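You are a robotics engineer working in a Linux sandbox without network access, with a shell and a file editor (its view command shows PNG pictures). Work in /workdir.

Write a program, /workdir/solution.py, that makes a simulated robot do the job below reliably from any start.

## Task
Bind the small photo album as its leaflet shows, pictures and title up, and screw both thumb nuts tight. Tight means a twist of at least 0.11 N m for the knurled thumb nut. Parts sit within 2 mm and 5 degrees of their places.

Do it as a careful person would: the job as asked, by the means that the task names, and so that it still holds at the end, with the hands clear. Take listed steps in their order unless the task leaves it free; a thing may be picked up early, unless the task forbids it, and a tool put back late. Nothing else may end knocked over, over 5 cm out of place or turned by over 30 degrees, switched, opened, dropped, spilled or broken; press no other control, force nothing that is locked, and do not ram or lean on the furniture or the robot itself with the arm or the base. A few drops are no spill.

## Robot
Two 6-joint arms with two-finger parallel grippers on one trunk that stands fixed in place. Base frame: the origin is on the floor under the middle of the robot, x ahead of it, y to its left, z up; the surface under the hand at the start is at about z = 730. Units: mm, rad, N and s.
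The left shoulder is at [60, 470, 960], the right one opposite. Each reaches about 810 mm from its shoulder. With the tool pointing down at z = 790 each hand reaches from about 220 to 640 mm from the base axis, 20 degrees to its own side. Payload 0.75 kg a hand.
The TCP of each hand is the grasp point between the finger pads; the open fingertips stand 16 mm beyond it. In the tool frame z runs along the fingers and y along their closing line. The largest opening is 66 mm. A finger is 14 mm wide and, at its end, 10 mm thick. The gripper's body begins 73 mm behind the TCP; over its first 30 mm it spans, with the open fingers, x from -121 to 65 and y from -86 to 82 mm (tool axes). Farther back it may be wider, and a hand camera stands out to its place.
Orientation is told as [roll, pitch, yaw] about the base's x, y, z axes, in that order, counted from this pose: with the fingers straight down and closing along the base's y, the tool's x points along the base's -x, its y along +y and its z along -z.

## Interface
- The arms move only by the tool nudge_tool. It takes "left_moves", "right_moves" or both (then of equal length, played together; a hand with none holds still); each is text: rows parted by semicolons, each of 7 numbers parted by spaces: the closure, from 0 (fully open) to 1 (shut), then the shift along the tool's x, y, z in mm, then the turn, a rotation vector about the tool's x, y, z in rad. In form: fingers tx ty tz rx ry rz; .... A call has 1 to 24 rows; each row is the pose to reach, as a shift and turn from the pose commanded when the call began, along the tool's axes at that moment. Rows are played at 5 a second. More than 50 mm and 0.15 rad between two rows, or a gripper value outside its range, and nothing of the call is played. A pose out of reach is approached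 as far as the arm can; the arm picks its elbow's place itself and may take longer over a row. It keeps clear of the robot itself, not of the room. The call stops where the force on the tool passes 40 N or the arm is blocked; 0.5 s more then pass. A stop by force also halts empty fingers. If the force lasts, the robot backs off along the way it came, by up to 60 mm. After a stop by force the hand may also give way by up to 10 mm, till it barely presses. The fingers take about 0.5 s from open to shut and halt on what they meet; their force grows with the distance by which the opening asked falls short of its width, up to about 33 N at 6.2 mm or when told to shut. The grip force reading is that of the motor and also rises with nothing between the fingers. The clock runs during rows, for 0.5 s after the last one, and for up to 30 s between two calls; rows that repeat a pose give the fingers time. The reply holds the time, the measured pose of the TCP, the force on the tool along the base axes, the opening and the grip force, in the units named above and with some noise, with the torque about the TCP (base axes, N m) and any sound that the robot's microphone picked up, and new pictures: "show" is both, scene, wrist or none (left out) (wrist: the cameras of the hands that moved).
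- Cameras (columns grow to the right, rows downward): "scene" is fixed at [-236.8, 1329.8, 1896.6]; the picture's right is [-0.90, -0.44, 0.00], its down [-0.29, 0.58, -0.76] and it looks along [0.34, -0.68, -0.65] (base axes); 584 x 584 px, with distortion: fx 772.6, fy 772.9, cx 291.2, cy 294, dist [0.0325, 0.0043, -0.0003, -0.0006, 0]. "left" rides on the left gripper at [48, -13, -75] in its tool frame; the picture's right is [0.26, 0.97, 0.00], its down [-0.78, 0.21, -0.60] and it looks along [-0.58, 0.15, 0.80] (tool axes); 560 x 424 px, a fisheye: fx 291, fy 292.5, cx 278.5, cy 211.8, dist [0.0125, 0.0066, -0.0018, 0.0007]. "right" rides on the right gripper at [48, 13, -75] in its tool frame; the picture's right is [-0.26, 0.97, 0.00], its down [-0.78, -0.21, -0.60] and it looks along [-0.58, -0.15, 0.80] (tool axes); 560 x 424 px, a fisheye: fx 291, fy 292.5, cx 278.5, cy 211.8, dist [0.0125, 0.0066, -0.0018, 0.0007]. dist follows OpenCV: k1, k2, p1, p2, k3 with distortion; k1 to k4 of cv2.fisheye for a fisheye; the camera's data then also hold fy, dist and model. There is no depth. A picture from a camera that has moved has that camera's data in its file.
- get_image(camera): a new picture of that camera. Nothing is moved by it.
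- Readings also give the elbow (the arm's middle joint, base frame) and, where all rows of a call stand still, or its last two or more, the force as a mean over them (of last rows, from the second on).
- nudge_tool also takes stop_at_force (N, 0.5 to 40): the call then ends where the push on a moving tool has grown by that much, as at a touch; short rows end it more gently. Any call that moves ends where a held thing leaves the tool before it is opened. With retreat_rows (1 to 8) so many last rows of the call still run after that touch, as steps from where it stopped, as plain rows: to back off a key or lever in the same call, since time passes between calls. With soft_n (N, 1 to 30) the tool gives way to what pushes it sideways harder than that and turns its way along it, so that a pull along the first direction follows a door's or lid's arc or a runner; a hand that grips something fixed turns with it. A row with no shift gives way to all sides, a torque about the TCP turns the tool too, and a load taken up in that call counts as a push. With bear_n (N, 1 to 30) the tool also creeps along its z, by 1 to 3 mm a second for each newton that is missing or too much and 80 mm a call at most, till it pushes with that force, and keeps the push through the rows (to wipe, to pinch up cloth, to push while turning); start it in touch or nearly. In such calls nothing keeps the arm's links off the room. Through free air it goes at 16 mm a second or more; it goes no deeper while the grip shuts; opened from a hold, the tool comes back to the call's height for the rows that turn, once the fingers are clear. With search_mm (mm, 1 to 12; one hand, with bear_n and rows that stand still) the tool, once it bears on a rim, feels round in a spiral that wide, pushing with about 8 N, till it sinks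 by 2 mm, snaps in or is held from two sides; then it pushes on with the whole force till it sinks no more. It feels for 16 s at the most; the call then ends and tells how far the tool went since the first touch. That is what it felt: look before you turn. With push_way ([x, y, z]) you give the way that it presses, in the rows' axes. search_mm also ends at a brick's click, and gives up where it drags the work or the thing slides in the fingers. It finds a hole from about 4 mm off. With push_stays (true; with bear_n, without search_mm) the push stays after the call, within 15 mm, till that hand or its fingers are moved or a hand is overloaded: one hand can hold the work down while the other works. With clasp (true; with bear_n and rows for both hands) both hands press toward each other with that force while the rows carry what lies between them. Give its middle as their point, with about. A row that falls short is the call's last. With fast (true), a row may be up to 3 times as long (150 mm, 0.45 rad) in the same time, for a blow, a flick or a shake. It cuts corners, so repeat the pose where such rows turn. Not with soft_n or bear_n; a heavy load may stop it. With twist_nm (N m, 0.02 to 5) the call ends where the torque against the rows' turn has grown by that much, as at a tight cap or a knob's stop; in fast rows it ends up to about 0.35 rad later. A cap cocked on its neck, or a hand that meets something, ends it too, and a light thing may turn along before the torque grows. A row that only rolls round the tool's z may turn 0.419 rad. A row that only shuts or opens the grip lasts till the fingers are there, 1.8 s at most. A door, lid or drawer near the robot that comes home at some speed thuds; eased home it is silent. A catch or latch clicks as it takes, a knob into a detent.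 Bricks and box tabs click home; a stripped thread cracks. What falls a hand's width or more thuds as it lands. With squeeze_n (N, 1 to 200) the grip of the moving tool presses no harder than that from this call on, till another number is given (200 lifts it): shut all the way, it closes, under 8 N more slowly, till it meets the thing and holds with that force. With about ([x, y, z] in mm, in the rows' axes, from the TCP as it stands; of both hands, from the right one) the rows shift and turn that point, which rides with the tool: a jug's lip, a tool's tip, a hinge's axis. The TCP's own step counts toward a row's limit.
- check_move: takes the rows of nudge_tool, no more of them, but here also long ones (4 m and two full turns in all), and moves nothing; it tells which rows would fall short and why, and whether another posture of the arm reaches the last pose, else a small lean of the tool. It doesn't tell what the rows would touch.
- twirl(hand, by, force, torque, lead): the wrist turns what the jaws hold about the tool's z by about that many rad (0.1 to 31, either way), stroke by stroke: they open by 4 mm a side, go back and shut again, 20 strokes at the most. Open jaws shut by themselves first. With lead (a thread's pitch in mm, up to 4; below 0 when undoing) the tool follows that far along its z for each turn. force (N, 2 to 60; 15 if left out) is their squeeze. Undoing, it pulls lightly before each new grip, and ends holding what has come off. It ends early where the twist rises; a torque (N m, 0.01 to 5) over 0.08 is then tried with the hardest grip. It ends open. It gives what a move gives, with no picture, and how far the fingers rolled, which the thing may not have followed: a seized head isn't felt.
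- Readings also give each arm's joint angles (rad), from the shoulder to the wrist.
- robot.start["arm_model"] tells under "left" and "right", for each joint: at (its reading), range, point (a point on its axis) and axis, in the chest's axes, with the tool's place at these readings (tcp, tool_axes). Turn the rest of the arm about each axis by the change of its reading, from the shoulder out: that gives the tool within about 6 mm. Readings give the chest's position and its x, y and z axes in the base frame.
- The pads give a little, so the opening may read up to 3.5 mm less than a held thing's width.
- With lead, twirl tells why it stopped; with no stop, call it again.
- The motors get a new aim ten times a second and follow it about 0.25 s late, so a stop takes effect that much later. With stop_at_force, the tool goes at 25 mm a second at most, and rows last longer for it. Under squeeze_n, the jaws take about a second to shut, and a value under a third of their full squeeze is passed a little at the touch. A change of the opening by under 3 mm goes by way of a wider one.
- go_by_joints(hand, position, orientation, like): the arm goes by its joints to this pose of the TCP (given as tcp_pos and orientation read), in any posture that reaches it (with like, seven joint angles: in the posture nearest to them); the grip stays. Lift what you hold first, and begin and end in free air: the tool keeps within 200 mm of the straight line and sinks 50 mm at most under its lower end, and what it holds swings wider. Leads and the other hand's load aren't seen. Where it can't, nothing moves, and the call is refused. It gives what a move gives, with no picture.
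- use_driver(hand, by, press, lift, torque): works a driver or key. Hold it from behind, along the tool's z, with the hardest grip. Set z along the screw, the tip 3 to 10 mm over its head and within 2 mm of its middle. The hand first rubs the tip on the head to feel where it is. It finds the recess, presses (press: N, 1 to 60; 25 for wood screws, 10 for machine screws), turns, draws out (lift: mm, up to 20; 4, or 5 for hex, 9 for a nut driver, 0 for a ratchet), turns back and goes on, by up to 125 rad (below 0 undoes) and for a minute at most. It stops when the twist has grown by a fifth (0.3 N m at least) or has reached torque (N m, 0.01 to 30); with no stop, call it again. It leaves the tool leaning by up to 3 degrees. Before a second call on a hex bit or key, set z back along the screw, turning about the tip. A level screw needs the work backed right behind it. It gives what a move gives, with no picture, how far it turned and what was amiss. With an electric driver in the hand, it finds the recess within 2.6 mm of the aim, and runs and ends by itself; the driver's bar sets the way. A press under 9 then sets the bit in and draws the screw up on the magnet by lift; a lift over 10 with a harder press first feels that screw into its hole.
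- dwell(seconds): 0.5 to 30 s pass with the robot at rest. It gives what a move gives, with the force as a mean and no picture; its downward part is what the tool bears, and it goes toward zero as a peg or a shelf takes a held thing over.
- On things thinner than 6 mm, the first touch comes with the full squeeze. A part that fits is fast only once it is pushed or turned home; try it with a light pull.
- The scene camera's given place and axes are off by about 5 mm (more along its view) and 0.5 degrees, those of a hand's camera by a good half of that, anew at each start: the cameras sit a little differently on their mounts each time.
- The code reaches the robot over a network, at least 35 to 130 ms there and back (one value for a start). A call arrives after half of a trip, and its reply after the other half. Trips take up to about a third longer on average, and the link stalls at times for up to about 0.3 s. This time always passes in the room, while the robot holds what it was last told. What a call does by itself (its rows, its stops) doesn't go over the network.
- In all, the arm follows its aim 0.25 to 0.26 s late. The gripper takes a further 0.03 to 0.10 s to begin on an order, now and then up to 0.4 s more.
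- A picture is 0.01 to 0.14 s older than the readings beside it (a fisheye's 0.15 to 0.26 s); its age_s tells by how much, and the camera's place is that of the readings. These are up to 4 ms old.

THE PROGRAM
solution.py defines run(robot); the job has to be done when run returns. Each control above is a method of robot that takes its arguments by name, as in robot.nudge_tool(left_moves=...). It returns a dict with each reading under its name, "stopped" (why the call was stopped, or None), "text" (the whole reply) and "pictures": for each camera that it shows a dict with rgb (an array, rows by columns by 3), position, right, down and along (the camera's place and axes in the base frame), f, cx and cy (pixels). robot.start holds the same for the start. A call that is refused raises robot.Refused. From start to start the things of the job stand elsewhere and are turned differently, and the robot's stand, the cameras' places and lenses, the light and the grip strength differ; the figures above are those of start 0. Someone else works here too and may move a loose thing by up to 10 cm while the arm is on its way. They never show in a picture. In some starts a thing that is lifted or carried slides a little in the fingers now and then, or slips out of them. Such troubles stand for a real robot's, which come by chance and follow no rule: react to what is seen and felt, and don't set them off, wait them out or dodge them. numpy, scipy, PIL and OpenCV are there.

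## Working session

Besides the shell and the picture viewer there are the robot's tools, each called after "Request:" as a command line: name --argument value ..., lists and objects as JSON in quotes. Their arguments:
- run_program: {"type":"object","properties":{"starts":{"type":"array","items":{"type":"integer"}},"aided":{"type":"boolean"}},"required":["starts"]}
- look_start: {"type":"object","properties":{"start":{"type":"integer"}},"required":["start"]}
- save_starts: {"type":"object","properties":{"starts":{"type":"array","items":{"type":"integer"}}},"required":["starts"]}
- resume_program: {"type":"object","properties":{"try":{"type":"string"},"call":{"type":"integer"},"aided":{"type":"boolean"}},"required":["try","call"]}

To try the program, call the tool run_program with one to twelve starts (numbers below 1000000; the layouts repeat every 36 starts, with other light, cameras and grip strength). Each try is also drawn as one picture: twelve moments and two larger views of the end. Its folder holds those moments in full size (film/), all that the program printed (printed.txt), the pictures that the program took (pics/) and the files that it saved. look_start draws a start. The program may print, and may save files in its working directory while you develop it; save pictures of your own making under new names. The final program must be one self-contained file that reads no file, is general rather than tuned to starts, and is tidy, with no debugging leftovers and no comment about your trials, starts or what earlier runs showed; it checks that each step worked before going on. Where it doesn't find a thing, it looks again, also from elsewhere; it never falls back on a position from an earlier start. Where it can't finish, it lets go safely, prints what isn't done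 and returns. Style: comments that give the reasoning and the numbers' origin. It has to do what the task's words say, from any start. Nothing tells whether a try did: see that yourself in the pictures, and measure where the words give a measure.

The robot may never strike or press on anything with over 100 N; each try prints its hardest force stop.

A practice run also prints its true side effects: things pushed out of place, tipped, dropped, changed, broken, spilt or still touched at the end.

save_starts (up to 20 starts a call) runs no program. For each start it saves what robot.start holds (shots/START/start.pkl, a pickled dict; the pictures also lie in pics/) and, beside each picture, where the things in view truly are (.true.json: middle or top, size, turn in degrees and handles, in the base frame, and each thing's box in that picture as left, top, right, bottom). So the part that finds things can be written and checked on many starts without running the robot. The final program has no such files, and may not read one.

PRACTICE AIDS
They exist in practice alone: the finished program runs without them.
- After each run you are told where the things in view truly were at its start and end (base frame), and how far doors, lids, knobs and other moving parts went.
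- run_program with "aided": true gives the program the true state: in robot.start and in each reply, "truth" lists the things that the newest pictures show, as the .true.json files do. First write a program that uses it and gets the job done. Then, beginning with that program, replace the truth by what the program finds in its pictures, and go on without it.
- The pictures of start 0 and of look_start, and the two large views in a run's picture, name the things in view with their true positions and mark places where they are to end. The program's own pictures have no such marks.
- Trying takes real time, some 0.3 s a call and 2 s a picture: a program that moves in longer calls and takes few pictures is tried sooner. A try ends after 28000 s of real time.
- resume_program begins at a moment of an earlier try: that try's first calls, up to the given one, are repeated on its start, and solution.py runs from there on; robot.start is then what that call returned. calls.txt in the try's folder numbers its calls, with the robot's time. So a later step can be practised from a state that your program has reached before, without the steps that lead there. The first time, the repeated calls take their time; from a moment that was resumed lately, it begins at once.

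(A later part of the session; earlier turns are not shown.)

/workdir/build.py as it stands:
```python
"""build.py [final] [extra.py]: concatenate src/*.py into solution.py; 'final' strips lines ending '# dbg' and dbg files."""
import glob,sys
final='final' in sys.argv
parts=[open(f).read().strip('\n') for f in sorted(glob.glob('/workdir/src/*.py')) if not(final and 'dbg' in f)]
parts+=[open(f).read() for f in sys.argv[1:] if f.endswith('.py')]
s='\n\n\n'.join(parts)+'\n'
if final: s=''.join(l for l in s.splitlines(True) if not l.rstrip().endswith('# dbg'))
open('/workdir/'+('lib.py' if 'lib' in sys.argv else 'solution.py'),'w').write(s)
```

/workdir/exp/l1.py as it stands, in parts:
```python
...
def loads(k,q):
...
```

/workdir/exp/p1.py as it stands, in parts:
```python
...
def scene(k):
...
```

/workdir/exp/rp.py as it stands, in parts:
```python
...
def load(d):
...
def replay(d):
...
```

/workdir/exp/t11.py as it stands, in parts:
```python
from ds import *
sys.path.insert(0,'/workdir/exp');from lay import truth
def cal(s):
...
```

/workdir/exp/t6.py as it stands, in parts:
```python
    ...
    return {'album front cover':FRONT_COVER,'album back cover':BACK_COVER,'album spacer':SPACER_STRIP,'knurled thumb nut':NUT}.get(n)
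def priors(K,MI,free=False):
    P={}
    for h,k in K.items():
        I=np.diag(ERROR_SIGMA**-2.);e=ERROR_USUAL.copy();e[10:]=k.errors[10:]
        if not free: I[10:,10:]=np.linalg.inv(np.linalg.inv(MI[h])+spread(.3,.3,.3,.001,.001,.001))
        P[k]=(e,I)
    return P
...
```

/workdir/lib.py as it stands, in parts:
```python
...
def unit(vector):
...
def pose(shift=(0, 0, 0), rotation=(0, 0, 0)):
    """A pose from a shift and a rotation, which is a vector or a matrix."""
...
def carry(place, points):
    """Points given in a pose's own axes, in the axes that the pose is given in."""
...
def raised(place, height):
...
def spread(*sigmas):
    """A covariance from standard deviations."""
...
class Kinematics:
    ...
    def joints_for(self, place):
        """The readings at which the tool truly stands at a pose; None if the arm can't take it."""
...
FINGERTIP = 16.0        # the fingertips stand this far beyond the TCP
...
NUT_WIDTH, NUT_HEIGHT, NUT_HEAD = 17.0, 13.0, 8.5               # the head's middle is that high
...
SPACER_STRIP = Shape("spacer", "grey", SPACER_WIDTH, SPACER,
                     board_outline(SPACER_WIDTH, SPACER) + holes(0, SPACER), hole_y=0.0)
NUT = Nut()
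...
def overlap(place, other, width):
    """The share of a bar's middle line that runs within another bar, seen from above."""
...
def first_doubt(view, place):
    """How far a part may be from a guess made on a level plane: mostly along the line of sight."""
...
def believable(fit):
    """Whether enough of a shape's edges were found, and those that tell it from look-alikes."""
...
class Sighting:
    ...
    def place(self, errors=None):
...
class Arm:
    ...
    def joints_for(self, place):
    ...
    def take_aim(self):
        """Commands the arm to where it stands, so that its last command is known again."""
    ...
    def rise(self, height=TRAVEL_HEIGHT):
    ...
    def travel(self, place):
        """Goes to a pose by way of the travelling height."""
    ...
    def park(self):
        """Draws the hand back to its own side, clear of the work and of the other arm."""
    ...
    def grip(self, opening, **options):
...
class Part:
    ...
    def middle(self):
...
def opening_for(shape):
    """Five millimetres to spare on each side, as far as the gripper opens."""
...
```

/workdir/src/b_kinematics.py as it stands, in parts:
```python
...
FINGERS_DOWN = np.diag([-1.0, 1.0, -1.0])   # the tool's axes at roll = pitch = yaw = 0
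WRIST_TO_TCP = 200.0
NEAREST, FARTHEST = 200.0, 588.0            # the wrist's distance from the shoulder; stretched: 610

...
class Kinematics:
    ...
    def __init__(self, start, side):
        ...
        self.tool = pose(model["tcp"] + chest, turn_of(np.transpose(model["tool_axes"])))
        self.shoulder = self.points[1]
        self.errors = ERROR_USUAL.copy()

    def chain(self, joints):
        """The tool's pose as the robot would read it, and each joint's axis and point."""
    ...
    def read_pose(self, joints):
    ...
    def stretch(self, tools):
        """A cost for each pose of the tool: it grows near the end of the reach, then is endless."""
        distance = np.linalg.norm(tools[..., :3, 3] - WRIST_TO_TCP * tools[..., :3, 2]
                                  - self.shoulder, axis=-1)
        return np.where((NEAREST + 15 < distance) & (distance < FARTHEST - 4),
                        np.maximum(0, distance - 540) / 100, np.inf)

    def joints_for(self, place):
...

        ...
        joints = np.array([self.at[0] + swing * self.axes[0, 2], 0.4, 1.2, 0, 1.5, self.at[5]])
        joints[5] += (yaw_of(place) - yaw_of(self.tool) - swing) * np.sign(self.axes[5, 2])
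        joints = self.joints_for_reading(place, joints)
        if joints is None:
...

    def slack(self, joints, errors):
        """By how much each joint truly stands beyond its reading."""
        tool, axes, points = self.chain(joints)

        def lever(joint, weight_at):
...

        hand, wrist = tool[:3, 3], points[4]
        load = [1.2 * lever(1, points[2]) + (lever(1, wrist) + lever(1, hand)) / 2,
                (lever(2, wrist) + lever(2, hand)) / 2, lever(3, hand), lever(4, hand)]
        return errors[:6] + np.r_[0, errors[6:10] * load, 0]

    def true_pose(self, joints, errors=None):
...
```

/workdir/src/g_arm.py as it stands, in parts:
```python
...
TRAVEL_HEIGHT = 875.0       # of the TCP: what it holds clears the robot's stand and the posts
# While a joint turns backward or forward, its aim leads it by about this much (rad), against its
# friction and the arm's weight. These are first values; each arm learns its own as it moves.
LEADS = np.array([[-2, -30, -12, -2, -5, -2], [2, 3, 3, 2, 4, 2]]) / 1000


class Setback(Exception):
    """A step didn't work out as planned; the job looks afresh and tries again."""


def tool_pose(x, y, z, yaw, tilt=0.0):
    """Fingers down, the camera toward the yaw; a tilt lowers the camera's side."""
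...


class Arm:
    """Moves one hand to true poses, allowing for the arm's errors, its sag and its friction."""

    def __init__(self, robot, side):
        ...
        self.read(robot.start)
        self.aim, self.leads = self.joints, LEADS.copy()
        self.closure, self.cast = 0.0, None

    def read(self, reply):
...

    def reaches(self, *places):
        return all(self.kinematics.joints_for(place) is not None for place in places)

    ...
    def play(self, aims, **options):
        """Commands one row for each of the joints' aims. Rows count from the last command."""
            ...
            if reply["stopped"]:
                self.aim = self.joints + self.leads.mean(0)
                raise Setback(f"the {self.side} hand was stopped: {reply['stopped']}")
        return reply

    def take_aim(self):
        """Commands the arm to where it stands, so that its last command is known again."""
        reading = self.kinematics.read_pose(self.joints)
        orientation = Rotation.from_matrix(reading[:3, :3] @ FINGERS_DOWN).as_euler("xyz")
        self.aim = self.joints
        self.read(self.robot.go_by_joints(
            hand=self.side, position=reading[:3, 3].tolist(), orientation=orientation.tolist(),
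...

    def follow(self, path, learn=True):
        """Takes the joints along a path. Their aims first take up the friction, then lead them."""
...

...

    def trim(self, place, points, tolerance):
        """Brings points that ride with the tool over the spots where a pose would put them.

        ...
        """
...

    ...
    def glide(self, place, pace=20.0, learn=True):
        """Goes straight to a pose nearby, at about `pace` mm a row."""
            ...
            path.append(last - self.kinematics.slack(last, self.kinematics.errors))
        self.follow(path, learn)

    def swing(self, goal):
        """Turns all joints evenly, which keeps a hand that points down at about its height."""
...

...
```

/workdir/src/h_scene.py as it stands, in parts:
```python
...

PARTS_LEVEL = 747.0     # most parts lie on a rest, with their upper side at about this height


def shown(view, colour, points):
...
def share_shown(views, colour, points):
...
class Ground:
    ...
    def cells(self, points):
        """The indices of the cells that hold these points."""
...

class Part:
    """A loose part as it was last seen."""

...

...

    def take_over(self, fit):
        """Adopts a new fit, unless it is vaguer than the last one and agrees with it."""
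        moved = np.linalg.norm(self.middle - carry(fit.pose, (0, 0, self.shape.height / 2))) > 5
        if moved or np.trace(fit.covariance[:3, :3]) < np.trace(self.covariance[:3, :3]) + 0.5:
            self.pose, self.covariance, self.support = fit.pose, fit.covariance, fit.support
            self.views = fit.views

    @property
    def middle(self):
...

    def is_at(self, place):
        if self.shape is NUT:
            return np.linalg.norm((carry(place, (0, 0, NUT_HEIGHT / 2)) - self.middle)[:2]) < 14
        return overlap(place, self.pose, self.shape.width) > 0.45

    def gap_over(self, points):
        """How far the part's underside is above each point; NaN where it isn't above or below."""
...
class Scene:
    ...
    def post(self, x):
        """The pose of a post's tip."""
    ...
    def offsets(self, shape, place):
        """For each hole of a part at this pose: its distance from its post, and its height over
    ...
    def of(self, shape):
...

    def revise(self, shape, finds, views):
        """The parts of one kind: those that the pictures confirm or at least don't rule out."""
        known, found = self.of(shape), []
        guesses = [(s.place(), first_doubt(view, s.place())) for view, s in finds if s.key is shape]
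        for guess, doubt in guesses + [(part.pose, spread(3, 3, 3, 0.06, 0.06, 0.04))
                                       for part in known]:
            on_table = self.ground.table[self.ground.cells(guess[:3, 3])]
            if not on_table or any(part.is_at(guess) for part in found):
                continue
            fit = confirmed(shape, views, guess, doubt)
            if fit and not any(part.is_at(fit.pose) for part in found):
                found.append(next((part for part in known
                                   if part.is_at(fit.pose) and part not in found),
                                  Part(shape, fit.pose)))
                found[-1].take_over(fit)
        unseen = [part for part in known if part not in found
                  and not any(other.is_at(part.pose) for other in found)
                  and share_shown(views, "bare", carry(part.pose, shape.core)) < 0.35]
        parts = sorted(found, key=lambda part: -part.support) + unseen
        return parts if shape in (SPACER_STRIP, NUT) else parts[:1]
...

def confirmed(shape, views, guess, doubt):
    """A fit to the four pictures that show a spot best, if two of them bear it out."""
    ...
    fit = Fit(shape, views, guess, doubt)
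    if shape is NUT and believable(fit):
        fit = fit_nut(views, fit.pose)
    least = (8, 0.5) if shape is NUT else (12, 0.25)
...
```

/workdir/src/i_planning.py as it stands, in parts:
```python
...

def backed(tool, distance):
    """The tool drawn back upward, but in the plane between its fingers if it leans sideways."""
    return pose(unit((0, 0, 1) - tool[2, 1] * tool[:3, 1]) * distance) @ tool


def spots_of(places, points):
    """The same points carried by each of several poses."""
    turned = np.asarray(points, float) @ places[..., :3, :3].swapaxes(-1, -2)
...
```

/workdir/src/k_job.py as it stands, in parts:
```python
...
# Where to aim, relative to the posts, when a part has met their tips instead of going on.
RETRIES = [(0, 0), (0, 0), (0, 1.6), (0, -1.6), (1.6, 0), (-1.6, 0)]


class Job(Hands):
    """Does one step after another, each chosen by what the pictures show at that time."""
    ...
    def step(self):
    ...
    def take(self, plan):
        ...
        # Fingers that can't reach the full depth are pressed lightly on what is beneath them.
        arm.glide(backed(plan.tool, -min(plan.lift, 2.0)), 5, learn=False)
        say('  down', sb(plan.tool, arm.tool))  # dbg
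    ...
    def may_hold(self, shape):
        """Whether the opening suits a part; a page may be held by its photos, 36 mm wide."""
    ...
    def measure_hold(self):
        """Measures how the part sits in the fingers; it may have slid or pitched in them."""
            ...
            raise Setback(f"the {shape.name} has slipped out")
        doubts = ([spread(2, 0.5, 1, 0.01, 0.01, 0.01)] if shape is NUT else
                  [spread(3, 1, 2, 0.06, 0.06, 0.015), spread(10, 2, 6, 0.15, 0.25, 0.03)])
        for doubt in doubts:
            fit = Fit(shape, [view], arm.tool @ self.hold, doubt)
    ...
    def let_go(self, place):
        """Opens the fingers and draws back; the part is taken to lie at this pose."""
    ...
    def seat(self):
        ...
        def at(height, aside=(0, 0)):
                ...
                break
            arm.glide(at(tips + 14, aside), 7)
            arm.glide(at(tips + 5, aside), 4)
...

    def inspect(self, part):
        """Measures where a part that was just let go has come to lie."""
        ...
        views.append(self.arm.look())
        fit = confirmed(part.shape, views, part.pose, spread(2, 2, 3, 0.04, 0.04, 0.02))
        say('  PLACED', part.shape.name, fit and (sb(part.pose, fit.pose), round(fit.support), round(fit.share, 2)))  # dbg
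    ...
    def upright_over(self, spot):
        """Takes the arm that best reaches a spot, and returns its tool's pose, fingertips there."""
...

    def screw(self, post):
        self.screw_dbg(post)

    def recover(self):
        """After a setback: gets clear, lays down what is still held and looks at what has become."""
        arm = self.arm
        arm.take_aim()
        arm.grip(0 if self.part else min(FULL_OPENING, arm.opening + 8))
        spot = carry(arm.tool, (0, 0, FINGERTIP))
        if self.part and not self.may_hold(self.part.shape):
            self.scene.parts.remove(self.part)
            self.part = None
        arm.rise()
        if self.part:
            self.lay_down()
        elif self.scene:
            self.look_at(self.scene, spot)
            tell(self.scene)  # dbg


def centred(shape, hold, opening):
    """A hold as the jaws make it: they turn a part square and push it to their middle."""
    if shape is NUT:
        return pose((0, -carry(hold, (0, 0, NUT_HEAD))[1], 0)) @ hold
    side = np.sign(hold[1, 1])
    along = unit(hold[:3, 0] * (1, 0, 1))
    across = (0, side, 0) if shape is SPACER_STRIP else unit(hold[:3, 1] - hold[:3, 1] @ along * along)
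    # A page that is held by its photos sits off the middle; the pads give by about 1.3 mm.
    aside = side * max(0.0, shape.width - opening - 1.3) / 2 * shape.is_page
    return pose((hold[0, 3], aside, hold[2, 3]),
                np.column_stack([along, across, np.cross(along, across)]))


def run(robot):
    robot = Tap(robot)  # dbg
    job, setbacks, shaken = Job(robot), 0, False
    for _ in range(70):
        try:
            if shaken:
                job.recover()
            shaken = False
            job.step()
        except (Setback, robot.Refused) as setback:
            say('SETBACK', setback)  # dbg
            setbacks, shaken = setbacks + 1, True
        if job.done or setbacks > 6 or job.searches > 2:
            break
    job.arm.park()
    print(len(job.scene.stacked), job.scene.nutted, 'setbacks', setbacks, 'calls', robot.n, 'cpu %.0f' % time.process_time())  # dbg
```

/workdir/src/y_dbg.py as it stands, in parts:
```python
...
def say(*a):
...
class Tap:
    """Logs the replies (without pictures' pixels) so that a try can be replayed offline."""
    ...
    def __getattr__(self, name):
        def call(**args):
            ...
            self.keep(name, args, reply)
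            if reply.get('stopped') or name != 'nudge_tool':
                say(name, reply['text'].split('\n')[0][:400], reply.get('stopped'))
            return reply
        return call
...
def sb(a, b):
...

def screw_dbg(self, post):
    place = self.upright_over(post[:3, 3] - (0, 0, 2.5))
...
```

```bash
cd /workdir && python - <<'EOF'
import re
def sub(f,a,b,c=1):
    s=open('src/'+f).read(); assert s.count(a)>=1,(f,a); assert c==0 or s.count(a)==c,(f,a,s.count(a)); open('src/'+f,'w').write(s.replace(a,b))
# kinematics
sub('b_kinematics.py','''    def slack(self, joints, errors):
        """By how much each joint truly stands beyond its reading."""
        tool, axes, points = self.chain(joints)
''','''    def loads(self, joints):
        """The arm's weight on the four joints that bear it, as levers in units of 300 mm."""
        tool, axes, points = self.chain(joints)
''')
sub('b_kinematics.py','''        load = [1.2 * lever(1, points[2]) + (lever(1, wrist) + lever(1, hand)) / 2,
                (lever(2, wrist) + lever(2, hand)) / 2, lever(3, hand), lever(4, hand)]
        return errors[:6] + np.r_[0, errors[6:10] * load, 0]
''','''        return np.array([1.2 * lever(1, points[2]) + (lever(1, wrist) + lever(1, hand)) / 2,
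                         (lever(2, wrist) + lever(2, hand)) / 2, lever(3, hand), lever(4, hand)])

    def slack(self, joints, errors):
        """By how much each joint truly stands beyond its reading."""
        return errors[:6] + np.r_[0, errors[6:10] * self.loads(joints), 0]
''')
sub('b_kinematics.py','''        """A cost for each pose of the tool: it grows near the end of the reach, then is endless."""
        distance = np.linalg.norm(tools[..., :3, 3] - WRIST_TO_TCP * tools[..., :3, 2]
                                  - self.shoulder, axis=-1)
        return np.where((NEAREST + 15 < distance) & (distance < FARTHEST - 4),
                        np.maximum(0, distance - 540) / 100, np.inf)
''','''        """A cost for each pose of the tool; it grows, at last without end, as the elbow or the
        wrist comes straight. There the arm moves coarsely and misjudges forces."""
        wrist = tools[..., :3, 3] - WRIST_TO_TCP * tools[..., :3, 2] - self.shoulder
        distance, level = np.linalg.norm(wrist, axis=-1), unit(wrist[..., :2])
        slope = np.arcsin(wrist[..., 2] / distance) - np.arccos(np.minimum(distance / STRETCHED, 1))
        bend = np.arccos(np.cos(slope) * (level * tools[..., :2, 2]).sum(-1)
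                         + np.sin(slope) * tools[..., 2, 2])
        costs = np.maximum(0, distance - 540) / 100 + (np.maximum(0, 0.9 - bend) / 0.25) ** 2
        return np.where((NEAREST + 15 < distance) & (distance < FARTHEST - 4), costs, np.inf)
''')
sub('b_kinematics.py','''NEAREST, FARTHEST = 200.0, 588.0            # the wrist's distance from the shoulder; stretched: 610''',
'''NEAREST, FARTHEST, STRETCHED = 200.0, 588.0, 606.0      # the wrist's distance from the shoulder''')
# arm
sub('g_arm.py','''# While a joint turns backward or forward, its aim leads it by about this much (rad), against its
# friction and the arm's weight. These are first values; each arm learns its own as it moves.
LEADS = np.array([[-2, -30, -12, -2, -5, -2], [2, 3, 3, 2, 4, 2]]) / 1000
''','''# While a joint turns backward or forward, its aim leads it by about this much (rad), against its
# friction and the arm's weight; the shoulder's lead also grows with its load. These are first
# values, and each arm learns its own as it moves.
LEADS = np.array([[-2.5, -16, -12.5, -2, -3, -2], [2.5, 4, 2, 2, 3, 3]]) / 1000
LEADS_PER_LOAD = np.array([[0, -12, 0, 0, 0, 0], [0, -3, 0, 0, 0, 0]]) / 1000
LEAST_STEPS = np.array([1, 2, 3, 1, 1, 1]) / 1000       # a joint sticks or overshoots below these
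''')
sub('g_arm.py','''        self.aim, self.leads = self.joints, LEADS.copy()
''','''        self.aim, self.learnt, self.lessons = self.joints, LEADS.copy(), np.zeros((2, 6))
''')
sub('g_arm.py','''    def reaches(self, *places):''','''    def leads(self, joints):
        return self.learnt + LEADS_PER_LOAD * self.kinematics.loads(joints)[0]

    @property
    def neutral(self):
        """The aims at which the joints press on nothing and their friction alone holds them."""
        return self.joints + self.leads(self.joints).mean(0)

    def reaches(self, *places):''')
sub('g_arm.py','''                self.aim = self.joints + self.leads.mean(0)
                raise Setback(f"the {self.side} hand was stopped: {reply['stopped']}")
        return reply
''','''                self.aim = self.neutral
                raise Stopped(f"the {self.side} hand was {reply['stopped']}")
        return reply
''')
sub('g_arm.py','''def tool_pose(x, y, z''','''class Stopped(Setback):
    """The robot ended a move by itself; where it then aims is no longer known."""


def tool_pose(x, y, z''')
sub('g_arm.py','''        """Commands the arm to where it stands, so that its last command is known again."""
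        reading = self.kinematics.read_pose(self.joints)
        orientation = Rotation.from_matrix(reading[:3, :3] @ FINGERS_DOWN).as_euler("xyz")
        self.aim = self.joints
''','''        """Commands the arm to stay where it stands, so that its last command is known again."""
        self.aim = self.neutral
        reading = self.kinematics.read_pose(self.aim)
        orientation = Rotation.from_matrix(reading[:3, :3] @ FINGERS_DOWN).as_euler("xyz")
''')
s=open('src/g_arm.py').read()
a=s.index('    def follow('); b=s.index('    def trim(')
s=s[:a]+'''    def follow(self, path, free=True):
        """Takes the joints along a path. Their aims first take up the friction, then lead them.

        `free` tells that the hand will touch nothing, so that the move shows the leads.
        """
        before, wanted = self.joints, path[-1] - self.joints
        way, lead = ((wanted > 0).astype(int), range(6)), self.aim - before
        usual = self.leads(path[-1])[way]
        # A joint that is still stuck under the usual lead needs more for a small step.
        stuck = free & ((lead - usual) * wanted > 0) & (abs(wanted) < 0.008)
        needed = np.where(abs(wanted) < LEAST_STEPS, self.aim - path[-1],
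                          np.where(stuck, lead, usual))
        self.play([joints + lead + (needed - lead) * min(1.0, (row + 1) / 2)
                   for row, joints in enumerate([before, *path])])
        # Joints stick and slip, so one move tells little: the leads are a running mean.
        moved = free & ((self.joints - before) * np.sign(wanted) > 0.008)
        self.lessons[way] += moved
        self.learnt[way] += (moved * np.clip(self.aim - self.joints - usual, -0.008, 0.008)
                             / np.minimum(self.lessons[way] + 2, 12))

    def relax(self):
        self.play([self.neutral] * 2)

'''+s[b:]
s=s.replace('learn=True','free=True').replace('self.follow(path, learn)','self.follow(path, free)')
s=s.replace('''    def swing(self, goal):''','''    def sink(self, depth, pace):
        """Goes down from where the hand stands, so that a trim is kept, until it may touch."""
        self.glide(backed(self.tool, -depth), pace, free=False)

    def roll(self, angle, **options):
        """Turns the last joint alone to this reading; that keeps the fingers' axis in place."""
        goal = np.r_[self.aim[:5], angle]
        rows = int(abs(angle - self.aim[5]) / 0.4) + 1      # a row may roll by 0.419
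        return self.play([*np.linspace(self.aim, goal, rows + 1)[1:], goal], **options)

    def swing(self, goal):''')
s=s.replace('''class Arm:
''','''def backed(tool, distance):
    """The tool drawn back upward, but in the plane between its fingers if it leans sideways."""
    return pose(unit((0, 0, 1) - tool[2, 1] * tool[:3, 1]) * distance) @ tool


class Arm:
''')
open('src/g_arm.py','w').write(s)
sub('i_planning.py','''def backed(tool, distance):
    """The tool drawn back upward, but in the plane between its fingers if it leans sideways."""
    return pose(unit((0, 0, 1) - tool[2, 1] * tool[:3, 1]) * distance) @ tool


''','')
sub('k_job.py','learn=False','free=False',0)
EOF
python - <<'EOF'
import sys; sys.path.insert(0,'/workdir/exp')
from rp import *
o=replay('/workdir/runs/019_start4')
print(o[405]['rep']['text'][880:]); print(o[405]['rep']['stopped'])
k=o[405]['kin']; print(k.points, k.limits, k.axes)
print(np.linalg.norm(k.points[2]-k.points[1]), np.linalg.norm(k.points[4]-k.points[2]))
print(o[405]['rep'].keys())
EOF
```

```text
l passed its limit at 40 N (the readings are from after the stop); the commanded pose is now the measured one
stopped in row 5 (left hand): the force on the tool passed its limit at 40 N (the readings are from after the stop); the commanded pose is now the measured one
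[[  60.   470.   912. ]
 [  60.   470.   960. ]
 [ 141.   369.  1237.1]
 [ 265.2  214.1 1213.3]
 [ 327.4  136.7 1201.3]
 [ 326.4  137.6 1096.6]] [[-3.1  3.1]
 [-1.8  1.2]
 [ 0.   3.1]
 [-3.1  3.1]
 [-1.8  2.2]
 [-3.1  3.1]] [[ 0.   0.  -1. ]
 [ 0.8  0.6  0. ]
 [ 0.8  0.6  0. ]
 [-0.6  0.8  0.1]
 [ 0.8  0.6 -0. ]
 [ 0.  -0.   1. ]]
305.8535760784888 299.98314952676924
dict_keys(['stopped', 'text', 'time', 'left_tcp_pos', 'left_orientation', 'left_wrist_force', 'left_ft_torque', 'left_gripper_width', 'left_gripper_force', 'left_joint angles', 'left_elbow', 'right_tcp_pos', 'right_orientation', 'right_wrist_force', 'right_ft_torque', 'right_gripper_width', 'right_gripper_force', 'right_joint angles', 'right_elbow', "left joints allow a turn about the tool's z of", 'chest position', 'chest axes', 'stops so far', 'stopped in row 5 (left hand)', 'pictures'])
```

```bash
cd /workdir && cat > tools/ed.py <<'EOF'
def sub(f,a,b,c=1):
    f='/workdir/src/'+f; s=open(f).read(); assert s.count(a)>=1,(f,a); assert c==0 or s.count(a)==c,(f,a,s.count(a)); open(f,'w').write(s.replace(a,b))
def between(f,a,b,new):
    """replaces from the start of a up to (not including) b; b None = end of file"""
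    f='/workdir/src/'+f; s=open(f).read(); assert s.count(a)==1,(f,a,s.count(a)); i=s.index(a); j=len(s) if b is None else s.index(b,i+1); open(f,'w').write(s[:i]+new+s[j:])
EOF
PYTHONPATH=tools python - <<'EOF'
from ed import *
sub('k_job.py','''        arm.glide(backed(plan.tool, -min(plan.lift, 2.0)), 5, free=False)
''','''        arm.sink(arm.tool[2, 3] - plan.tool[2, 3] + min(plan.lift, 2.0), 4)
''')
sub('k_job.py','''        doubts = ([spread(2, 0.5, 1, 0.01, 0.01, 0.01)] if shape is NUT else
                  [spread(3, 1, 2, 0.06, 0.06, 0.015), spread(10, 2, 6, 0.15, 0.25, 0.03)])
''','''        roll = 0.005 if shape is SPACER_STRIP else 0.06     # a spacer is too narrow to show it
        doubts = [spread(3, 1, 2, roll, 0.06, 0.015), spread(10, 2, 6, 2.5 * roll, 0.25, 0.03)]
        if shape is NUT:
            doubts = [spread(2, 0.5, 1, 0.01, 0.01, 0.01), spread(4, 0.5, 3, 0.01, 0.01, 0.01)]
''')
between('k_job.py','''            arm.glide(at(tips + 14, aside), 7)''','''    def inspect(''','''            arm.glide(at(tips + 15, aside), 7)
            arm.glide(at(tips + 5, aside), 4)
            self.measure_hold()
            arm.trim(at(tips + 5, aside), carry(self.hold, shape.holes), 0.6)
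            say('  over', sb(raised(seat, tips), arm.tool @ self.hold))  # dbg
            arm.sink(self.height_over_seat().mean() - max(tips - 9, plan[1] - 3 * (shape is NUT)), 3)
            self.measure_hold()
            say('  in', sb(raised(seat, tips), arm.tool @ self.hold), scene.offsets(shape, arm.tool @ self.hold))  # dbg
            if self.height_over_seat().max() < tips - (2 if shape is NUT else 3.5):
                if self.height_over_seat().mean() > plan[1] + 2:
                    arm.glide(at(plan[1]), 4, free=False)
                    say('  low', sb(seat, arm.tool @ self.hold), 'lift %.1f' % plan[1])  # dbg
                self.inspect(self.let_go(seat))
                return True
            arm.glide(raised(arm.tool, 25), 6, free=False)
        arm.rise()
        return False

    def height_over_seat(self):
        return self.scene.offsets(self.part.shape, self.arm.tool @ self.hold)[1]

''')
sub('k_job.py','max(tips - 9, plan[1] - 3 * (shape is NUT)), 3)','max(tips - 9, plan[1] - 4), 3)')
between('k_job.py','''    def screw(self, post):''','''    def recover(''','''    def screw(self, post):
        """Runs a nut down its post and tightens it, in strokes of the last joint alone."""
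        place = self.upright_over(post[:3, 3] - (0, 0, 1))
        arm = self.arm
        place = place @ pose(rotation=(0, 0, arm.joints_for(place)[5] - STROKE))
        arm.grip(opening_for(NUT))
        arm.travel(raised(place, 30))
        tight = 0
        for stroke in range(20):
            if np.linalg.norm((arm.tool - place)[:3, 3]) > 2.5:
                arm.glide(raised(place, 14), 6)
                arm.glide(raised(place, 1), 4)
            arm.trim(place, [(0, 0, FINGERTIP)], 0.5 if stroke == 0 else 1.2)
            arm.relax()
            arm.grip(0, squeeze_n=200)
            if not self.may_hold(NUT):
                raise Setback("there is no nut on the post")
            before = arm.tool  # dbg
            if stroke % 8 < 2:      # a light push makes the thread catch
                arm.sink(3, 2)
            try:
                r = arm.roll(-STROKE, twist_nm=TWIST)
                tight = 0
                say('    ', stroke, 'free', (before - place)[:3, 3], (arm.tool - place)[:3, 3], 'lag %.0f' % (1e3 * (arm.joints - arm.aim)[5]), r[arm.side + '_ft_torque'], r[arm.side + '_wrist_force'], arm.opening, r[arm.side + '_gripper_force'])  # dbg
            except Stopped:
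                # Only a stop right at the start of a stroke shows that the nut is fast.
                tight = tight + 1 if arm.joints[5] > STROKE - 1.5 else 0
                say('    ', stroke, 'STOP', (before - place)[:3, 3], (arm.tool - place)[:3, 3], 'at %.2f' % arm.joints[5])  # dbg
                arm.take_aim()
            arm.relax()
            arm.grip(opening_for(NUT))
            if tight == 2:
                arm.grip(0)  # dbg
                for x in (1, -.5): r = arm.roll(x); say('   slip', 'lag %.0f' % (1e3 * (arm.joints - arm.aim)[5]), r[arm.side + '_ft_torque'], r[arm.side + '_gripper_force'], [l for l in r['text'].split('\\n') if 'sound' in l])  # dbg
                arm.grip(opening_for(NUT))  # dbg
                arm.glide(raised(arm.tool, 50), 8)
                return
            arm.roll(STROKE)
        raise Setback("the nut doesn't come tight")

''')
sub('k_job.py','''RETRIES = [(0, 0), (0, 0), (0, 1.6), (0, -1.6), (1.6, 0), (-1.6, 0)]
''','''RETRIES = [(0, 0), (0, 0), (0, 1.6), (0, -1.6), (1.6, 0), (-1.6, 0)]
STROKE = 2.85       # the last joint tightens from this reading to its negative; its range is 3.14
TWIST = 0.17        # N m: the 0.11 that is asked for, and half as much again
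''')
between('k_job.py','def run(robot):',None,'''def run(robot):
    robot = Tap(robot)  # dbg
    job, setbacks, shaken = Job(robot), 0, False
    for _ in range(90):
        try:
            if shaken:
                job.recover()
            shaken = False
            job.step()
        except (Setback, robot.Refused) as setback:
            say('SETBACK', setback)  # dbg
            setbacks, shaken = setbacks + 1, True
        if job.done or setbacks > 8 or job.searches > 3:
            break
    job.arm.park()
    print(len(job.scene.stacked), job.scene.nutted, 'setbacks', setbacks, 'calls', robot.n, 'cpu %.0f' % time.process_time())  # dbg
''')
between('y_dbg.py','def screw_dbg',None,'')
sub('y_dbg.py','''            if reply.get('stopped') or name != 'nudge_tool':
                say(name, reply['text'].split('\\n')[0][:400], reply.get('stopped'))''','''            sounds = [l for l in reply['text'].split('\\n') if 'sound' in l or 'heard' in l]
            if reply.get('stopped') or sounds:
                say('   !', name, str(reply.get('stopped'))[:150], sounds)''')
# scene
between('h_scene.py','    def revise(self','        unseen = [','''    def revise(self, shape, finds, views):
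        """The parts of one kind: those that the pictures confirm or at least don't rule out."""
        known, fits, found = self.of(shape), [], []
        for view, guess in [(view, s.place()) for view, s in finds if s.key is shape]:
            on_table = self.ground.table[self.ground.cells(guess[:3, 3])]
            if on_table and not any(same_spot(shape, guess, fit.pose) for _, fit in fits):
                fit = confirmed(shape, views, guess, first_doubt(view, guess), shape is NUT)
                fits += [(fit.support, fit)] if fit else []
        # What is known of a part counts too, unless a fresh find explains the pictures better.
        for part in known:
            fit = confirmed(shape, views, part.pose, part.covariance + UNMOVED)
            fits += [(1.2 * fit.support, fit)] if fit else []
        for _, fit in sorted(fits, key=lambda entry: -entry[0]):
            if not any(part.is_at(fit.pose) for part in found):
                found.append(next((part for part in known
                                   if part.is_at(fit.pose) and part not in found),
                                  Part(shape, fit.pose)))
                found[-1].take_over(fit)
''')
sub('h_scene.py','''share_shown(views, "bare", carry(part.pose, shape.core)) < 0.35]''','''share_shown(views, "bare", carry(part.pose, shape.core)) < 0.35 + 0.3 * (shape is NUT)]''')
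sub('h_scene.py','def confirmed(shape, views, guess, doubt):','def confirmed(shape, views, guess, doubt, any_way_up=False):')
sub('h_scene.py','    if shape is NUT and believable(fit):\n','    if any_way_up and believable(fit):\n')
between('h_scene.py','    def take_over(self, fit):','    @property','''    def take_over(self, fit):
        """Adopts a new fit, but keeps the pictures that showed the part better."""
        moved = np.linalg.norm(self.middle - carry(fit.pose, (0, 0, self.shape.height / 2))) > 5
        if moved or fit.support > 0.4 * self.support:
            self.support, self.views = fit.support, fit.views
        self.pose, self.covariance = fit.pose, fit.covariance

''')
between('h_scene.py','    def is_at(self, place):','    def gap_over','''    def is_at(self, place):
        return same_spot(self.shape, place, self.pose)

''')
sub('h_scene.py','''class Part:
''','''def same_spot(shape, place, other):
    if shape is NUT:
        return np.linalg.norm((place - other)[:2] @ (0, 0, NUT_HEIGHT / 2, 1)) < 14
    return overlap(place, other, shape.width) > 0.45


class Part:
''')
sub('h_scene.py','''PARTS_LEVEL = 747.0     # most parts lie on a rest, with their upper side at about this height
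''','''PARTS_LEVEL = 747.0     # most parts lie on a rest, with their upper side at about this height
UNMOVED = spread(1.5, 1.5, 1, 0.02, 0.012, 0.015)       # how a part seems to move between postures
''')
sub('k_job.py','''confirmed(part.shape, views, part.pose, spread(2, 2, 3, 0.04, 0.04, 0.02))''','''confirmed(part.shape, views, part.pose, spread(2, 2, 3, 0.04, 0.04, 0.02), part.shape is NUT)''')
EOF
python build.py lib && python build.py && cd exp && cat p1.py | head -40
```

```text
"""planner dry run on the true layouts (parts' poses from centre/yaw; tilt direction guessed from foot/top)"""
from t6 import *
from lay import truth
class FA:
    def __init__(s,st,h): s.kinematics=Kinematics(st,h);s.side=h
    reaches=Arm.reaches
def scene(k):
    T=truth(k);j=[t for t in T if 'back c' in t['name']][0];sc=Scene(flat_pose(*j['centre'],np.radians(j['yaw'])));jx,jy=j['centre'][:2]
    sc.ground.table[:]=(sc.ground.SPOTS[...,0]>jx-160)&(sc.ground.SPOTS[...,1]>jy-260)
    sc.rests=[(flat_pose(*t['centre'][:2],730,np.radians(t['yaw'])),t['size'][0]) for t in T if 'rest' in t['name']]
    P=sc.ground.SPOTS;sc.ground.free[:]=(P[...,0]>jx-150)&(P[...,0]<jx+340)&(P[...,1]>jy-255)&(P[...,1]<jy+380)
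    todo=[]
    for t in T:
        sh=name2shape(t['name'])
        if sh and sh is not BACK_COVER: todo.append((t['centre'][2]-(20 if sh is SPACER_STRIP else 0),sh,t))
    for _,sh,t in sorted(todo,key=lambda a:a[0]):
        rl=Relief(sc,None);tl=np.radians(min(t['tilt'],180-t['tilt']));best=None
        for az in np.radians(np.arange(0,360,5)):
            p=flat_pose(*t['centre'],np.radians(t['yaw']))@pose(rotation=tl*np.array([np.cos(az),np.sin(az),0]))@pose((0,0,-sh.height/2))
            u=carry(p,patch(sh.length,sh.width,0,5));e=abs(u[:,2].min()-t['foot_top_z'][0])+np.maximum(0,rl.heights[rl.cells(u)]-u[:,2]).mean()*3
            if best is None or e<best[0]: best=(e,p)
        sc.parts.append(Part(sh,best[1]))
    return sc
def dry(k):
    st=pickle.load(open(f'/workdir/shots/{k}/start.pkl','rb'));A=[FA(st,h) for h in('left','right')];sc=scene(k);out=[]
    for sh in LEAVES+[NUT,NUT]:
        if not sc.of(sh): out.append('-');sc.stacked+=[sh]*(sh is not NUT);continue
        for n in range(6):
            G=[(Grasp(sc,A,p,sc.seats(sh),[]),[q for q in sc.parts if q.lies_on(p)]) for p in sc.of(sh)]
            g,b=min(G,key=lambda x:x[0].cost+6*len(x[1]))
            if b: g=Grasp(sc,A,b[0],[],[])
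            if g.part.shape is not NUT and g.cost>8:
                u=Pull(sc,A,g.part,[])
                if u.cost<g.cost:
                    p=g.part;e=np.sign((u.tool[:3,3]-p.middle)@p.pose[:3,0]);far=carry(p.pose,(-e*40,0,0));near=carry(p.pose,(e*65,0,0))+u.way*.85;d=unit(near-far)
                    out.append('(PULL%s%.0f %.0f)'%(u.arm.side[0],u.cost,np.linalg.norm(u.way)));p.pose=flat_pose(*(near-65*d)[:2],p.pose[2,3],np.arctan2(d[1],d[0]));continue
            if g.cost==np.inf: out.append(sh.name[:2]+'!NOGRASP%s'%g.part.middle.round());break
            p=g.part;gr=inverse(unrolled(p.pose) if p.shape is SPACER_STRIP else p.pose)@g.tool
            tag='%s%s%.0f/%d'%(p.shape.name[:2],g.arm.side[0].upper(),g.cost,np.degrees(tilt_of(gr)).round())
            if g.cost>8: tag+=str(p.middle.round())
```

```bash
cd /workdir && PYTHONPATH=tools python - <<'EOF'
from ed import *
sub('b_kinematics.py','''        self.shoulder = self.points[1]
''','''        self.shoulder = self.points[1]
        self.unscrews = np.sign(self.axes[5, 2])    # the last joint's way; the arms are mirrored
''')
sub('b_kinematics.py','* np.sign(self.axes[5, 2])\n        joints = self.j','* self.unscrews\n        joints = self.j')
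sub('g_arm.py','''        """Turns the last joint alone to this reading; that keeps the fingers' axis in place."""
        goal = np.r_[self.aim[:5], angle]
        rows = int(abs(angle - self.aim[5]) / 0.4) + 1      # a row may roll by 0.419
''','''        """Turns the last joint alone, to an angle that counts anticlockwise from its middle."""
        goal = np.r_[self.aim[:5], angle * self.kinematics.unscrews]
        rows = int(abs(goal[5] - self.aim[5]) / 0.4) + 1        # a row may roll by 0.419
''')
sub('k_job.py','''        arm = self.arm
        place = place @ pose(rotation=(0, 0, arm.joints_for(place)[5] - STROKE))
''','''        arm, unscrews = self.arm, self.arm.kinematics.unscrews
        place = place @ pose(rotation=(0, 0, arm.joints_for(place)[5] * unscrews - STROKE))
''')
sub('k_job.py','if arm.joints[5] > STROKE - 1.5 else 0','if arm.joints[5] * unscrews > STROKE - 1.5 else 0')
sub('k_job.py',"'at %.2f' % arm.joints[5]","'at %.2f' % (arm.joints[5] * unscrews)")
sub('k_job.py',"(1e3 * (arm.joints - arm.aim)[5])","(1e3 * unscrews * (arm.joints - arm.aim)[5])",0)
EOF
python build.py lib && python build.py && cd exp && cat > /tmp/t.py <<'EOF'
from rp import *
o=replay('../runs/019_start4')
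for n in (73,200,404,431,512): 
    c=o[n]; print(c['q'][4].round(2), c['kin'].stretch(c['kin'].read_pose(c['q'])[None])*10)
EOF
PYTHONPATH=. python /tmp/t.py; NB=1 OMP_NUM_THREADS=1 timeout 500 python p1.py 4 7 18 21 24 2>&1 | cut -c1-330
```

```text
4 blL1/-10 spL1/-10 orR0/0 spL1/10 yeL0/0 spL0/5 grR0/0 (spL5/40^16) spL0/5 frL2/15 thR0/-5 thR1/10
7 blL3/0 spL2/-15 (orR4/10^3) orR1/5 (B:yeL0/-5^3) spL1/15 yeL0/0 (PULLl6 80) (PULLl6 80) spL1/-20 grL1/0 spL4/-15 frL1/-5 thL0/-5 thL1/15
18 blL0/5 spL1/10 orR0/0 (spL5/40^16) spL0/5 yeL0/-5 spL0/5 grR1/5 spL0/10 frL2/15 thR0/-5 thL6/35
21 blL4/-10 spL0/-5 (orR4/10^3) orL2/5 spL1/15 yeL1/5 spL3/30 grL1/5 (PULLl6 80) spL2/20 frL0/0 thL0/0 thL1/10
24 (B:spL1/-5^3) blL2/5 spL0/0 orR1/10 spL2/15 yeL0/0 spL1/15 grL3/10 spL2/20 frL0/0 thR3/30 (thR23/-77[ 299. -127.  738.]^0) thL0/0Traceback (most recent call last):
  File "/tmp/t.py", line 1, in <module>
    from rp import *
  File "/workdir/exp/rp.py", line 3, in <module>
    from lib import *
  File "/workdir/lib.py", line 11, in <module>
    import cv2
ModuleNotFoundError: No module named 'cv2'
```

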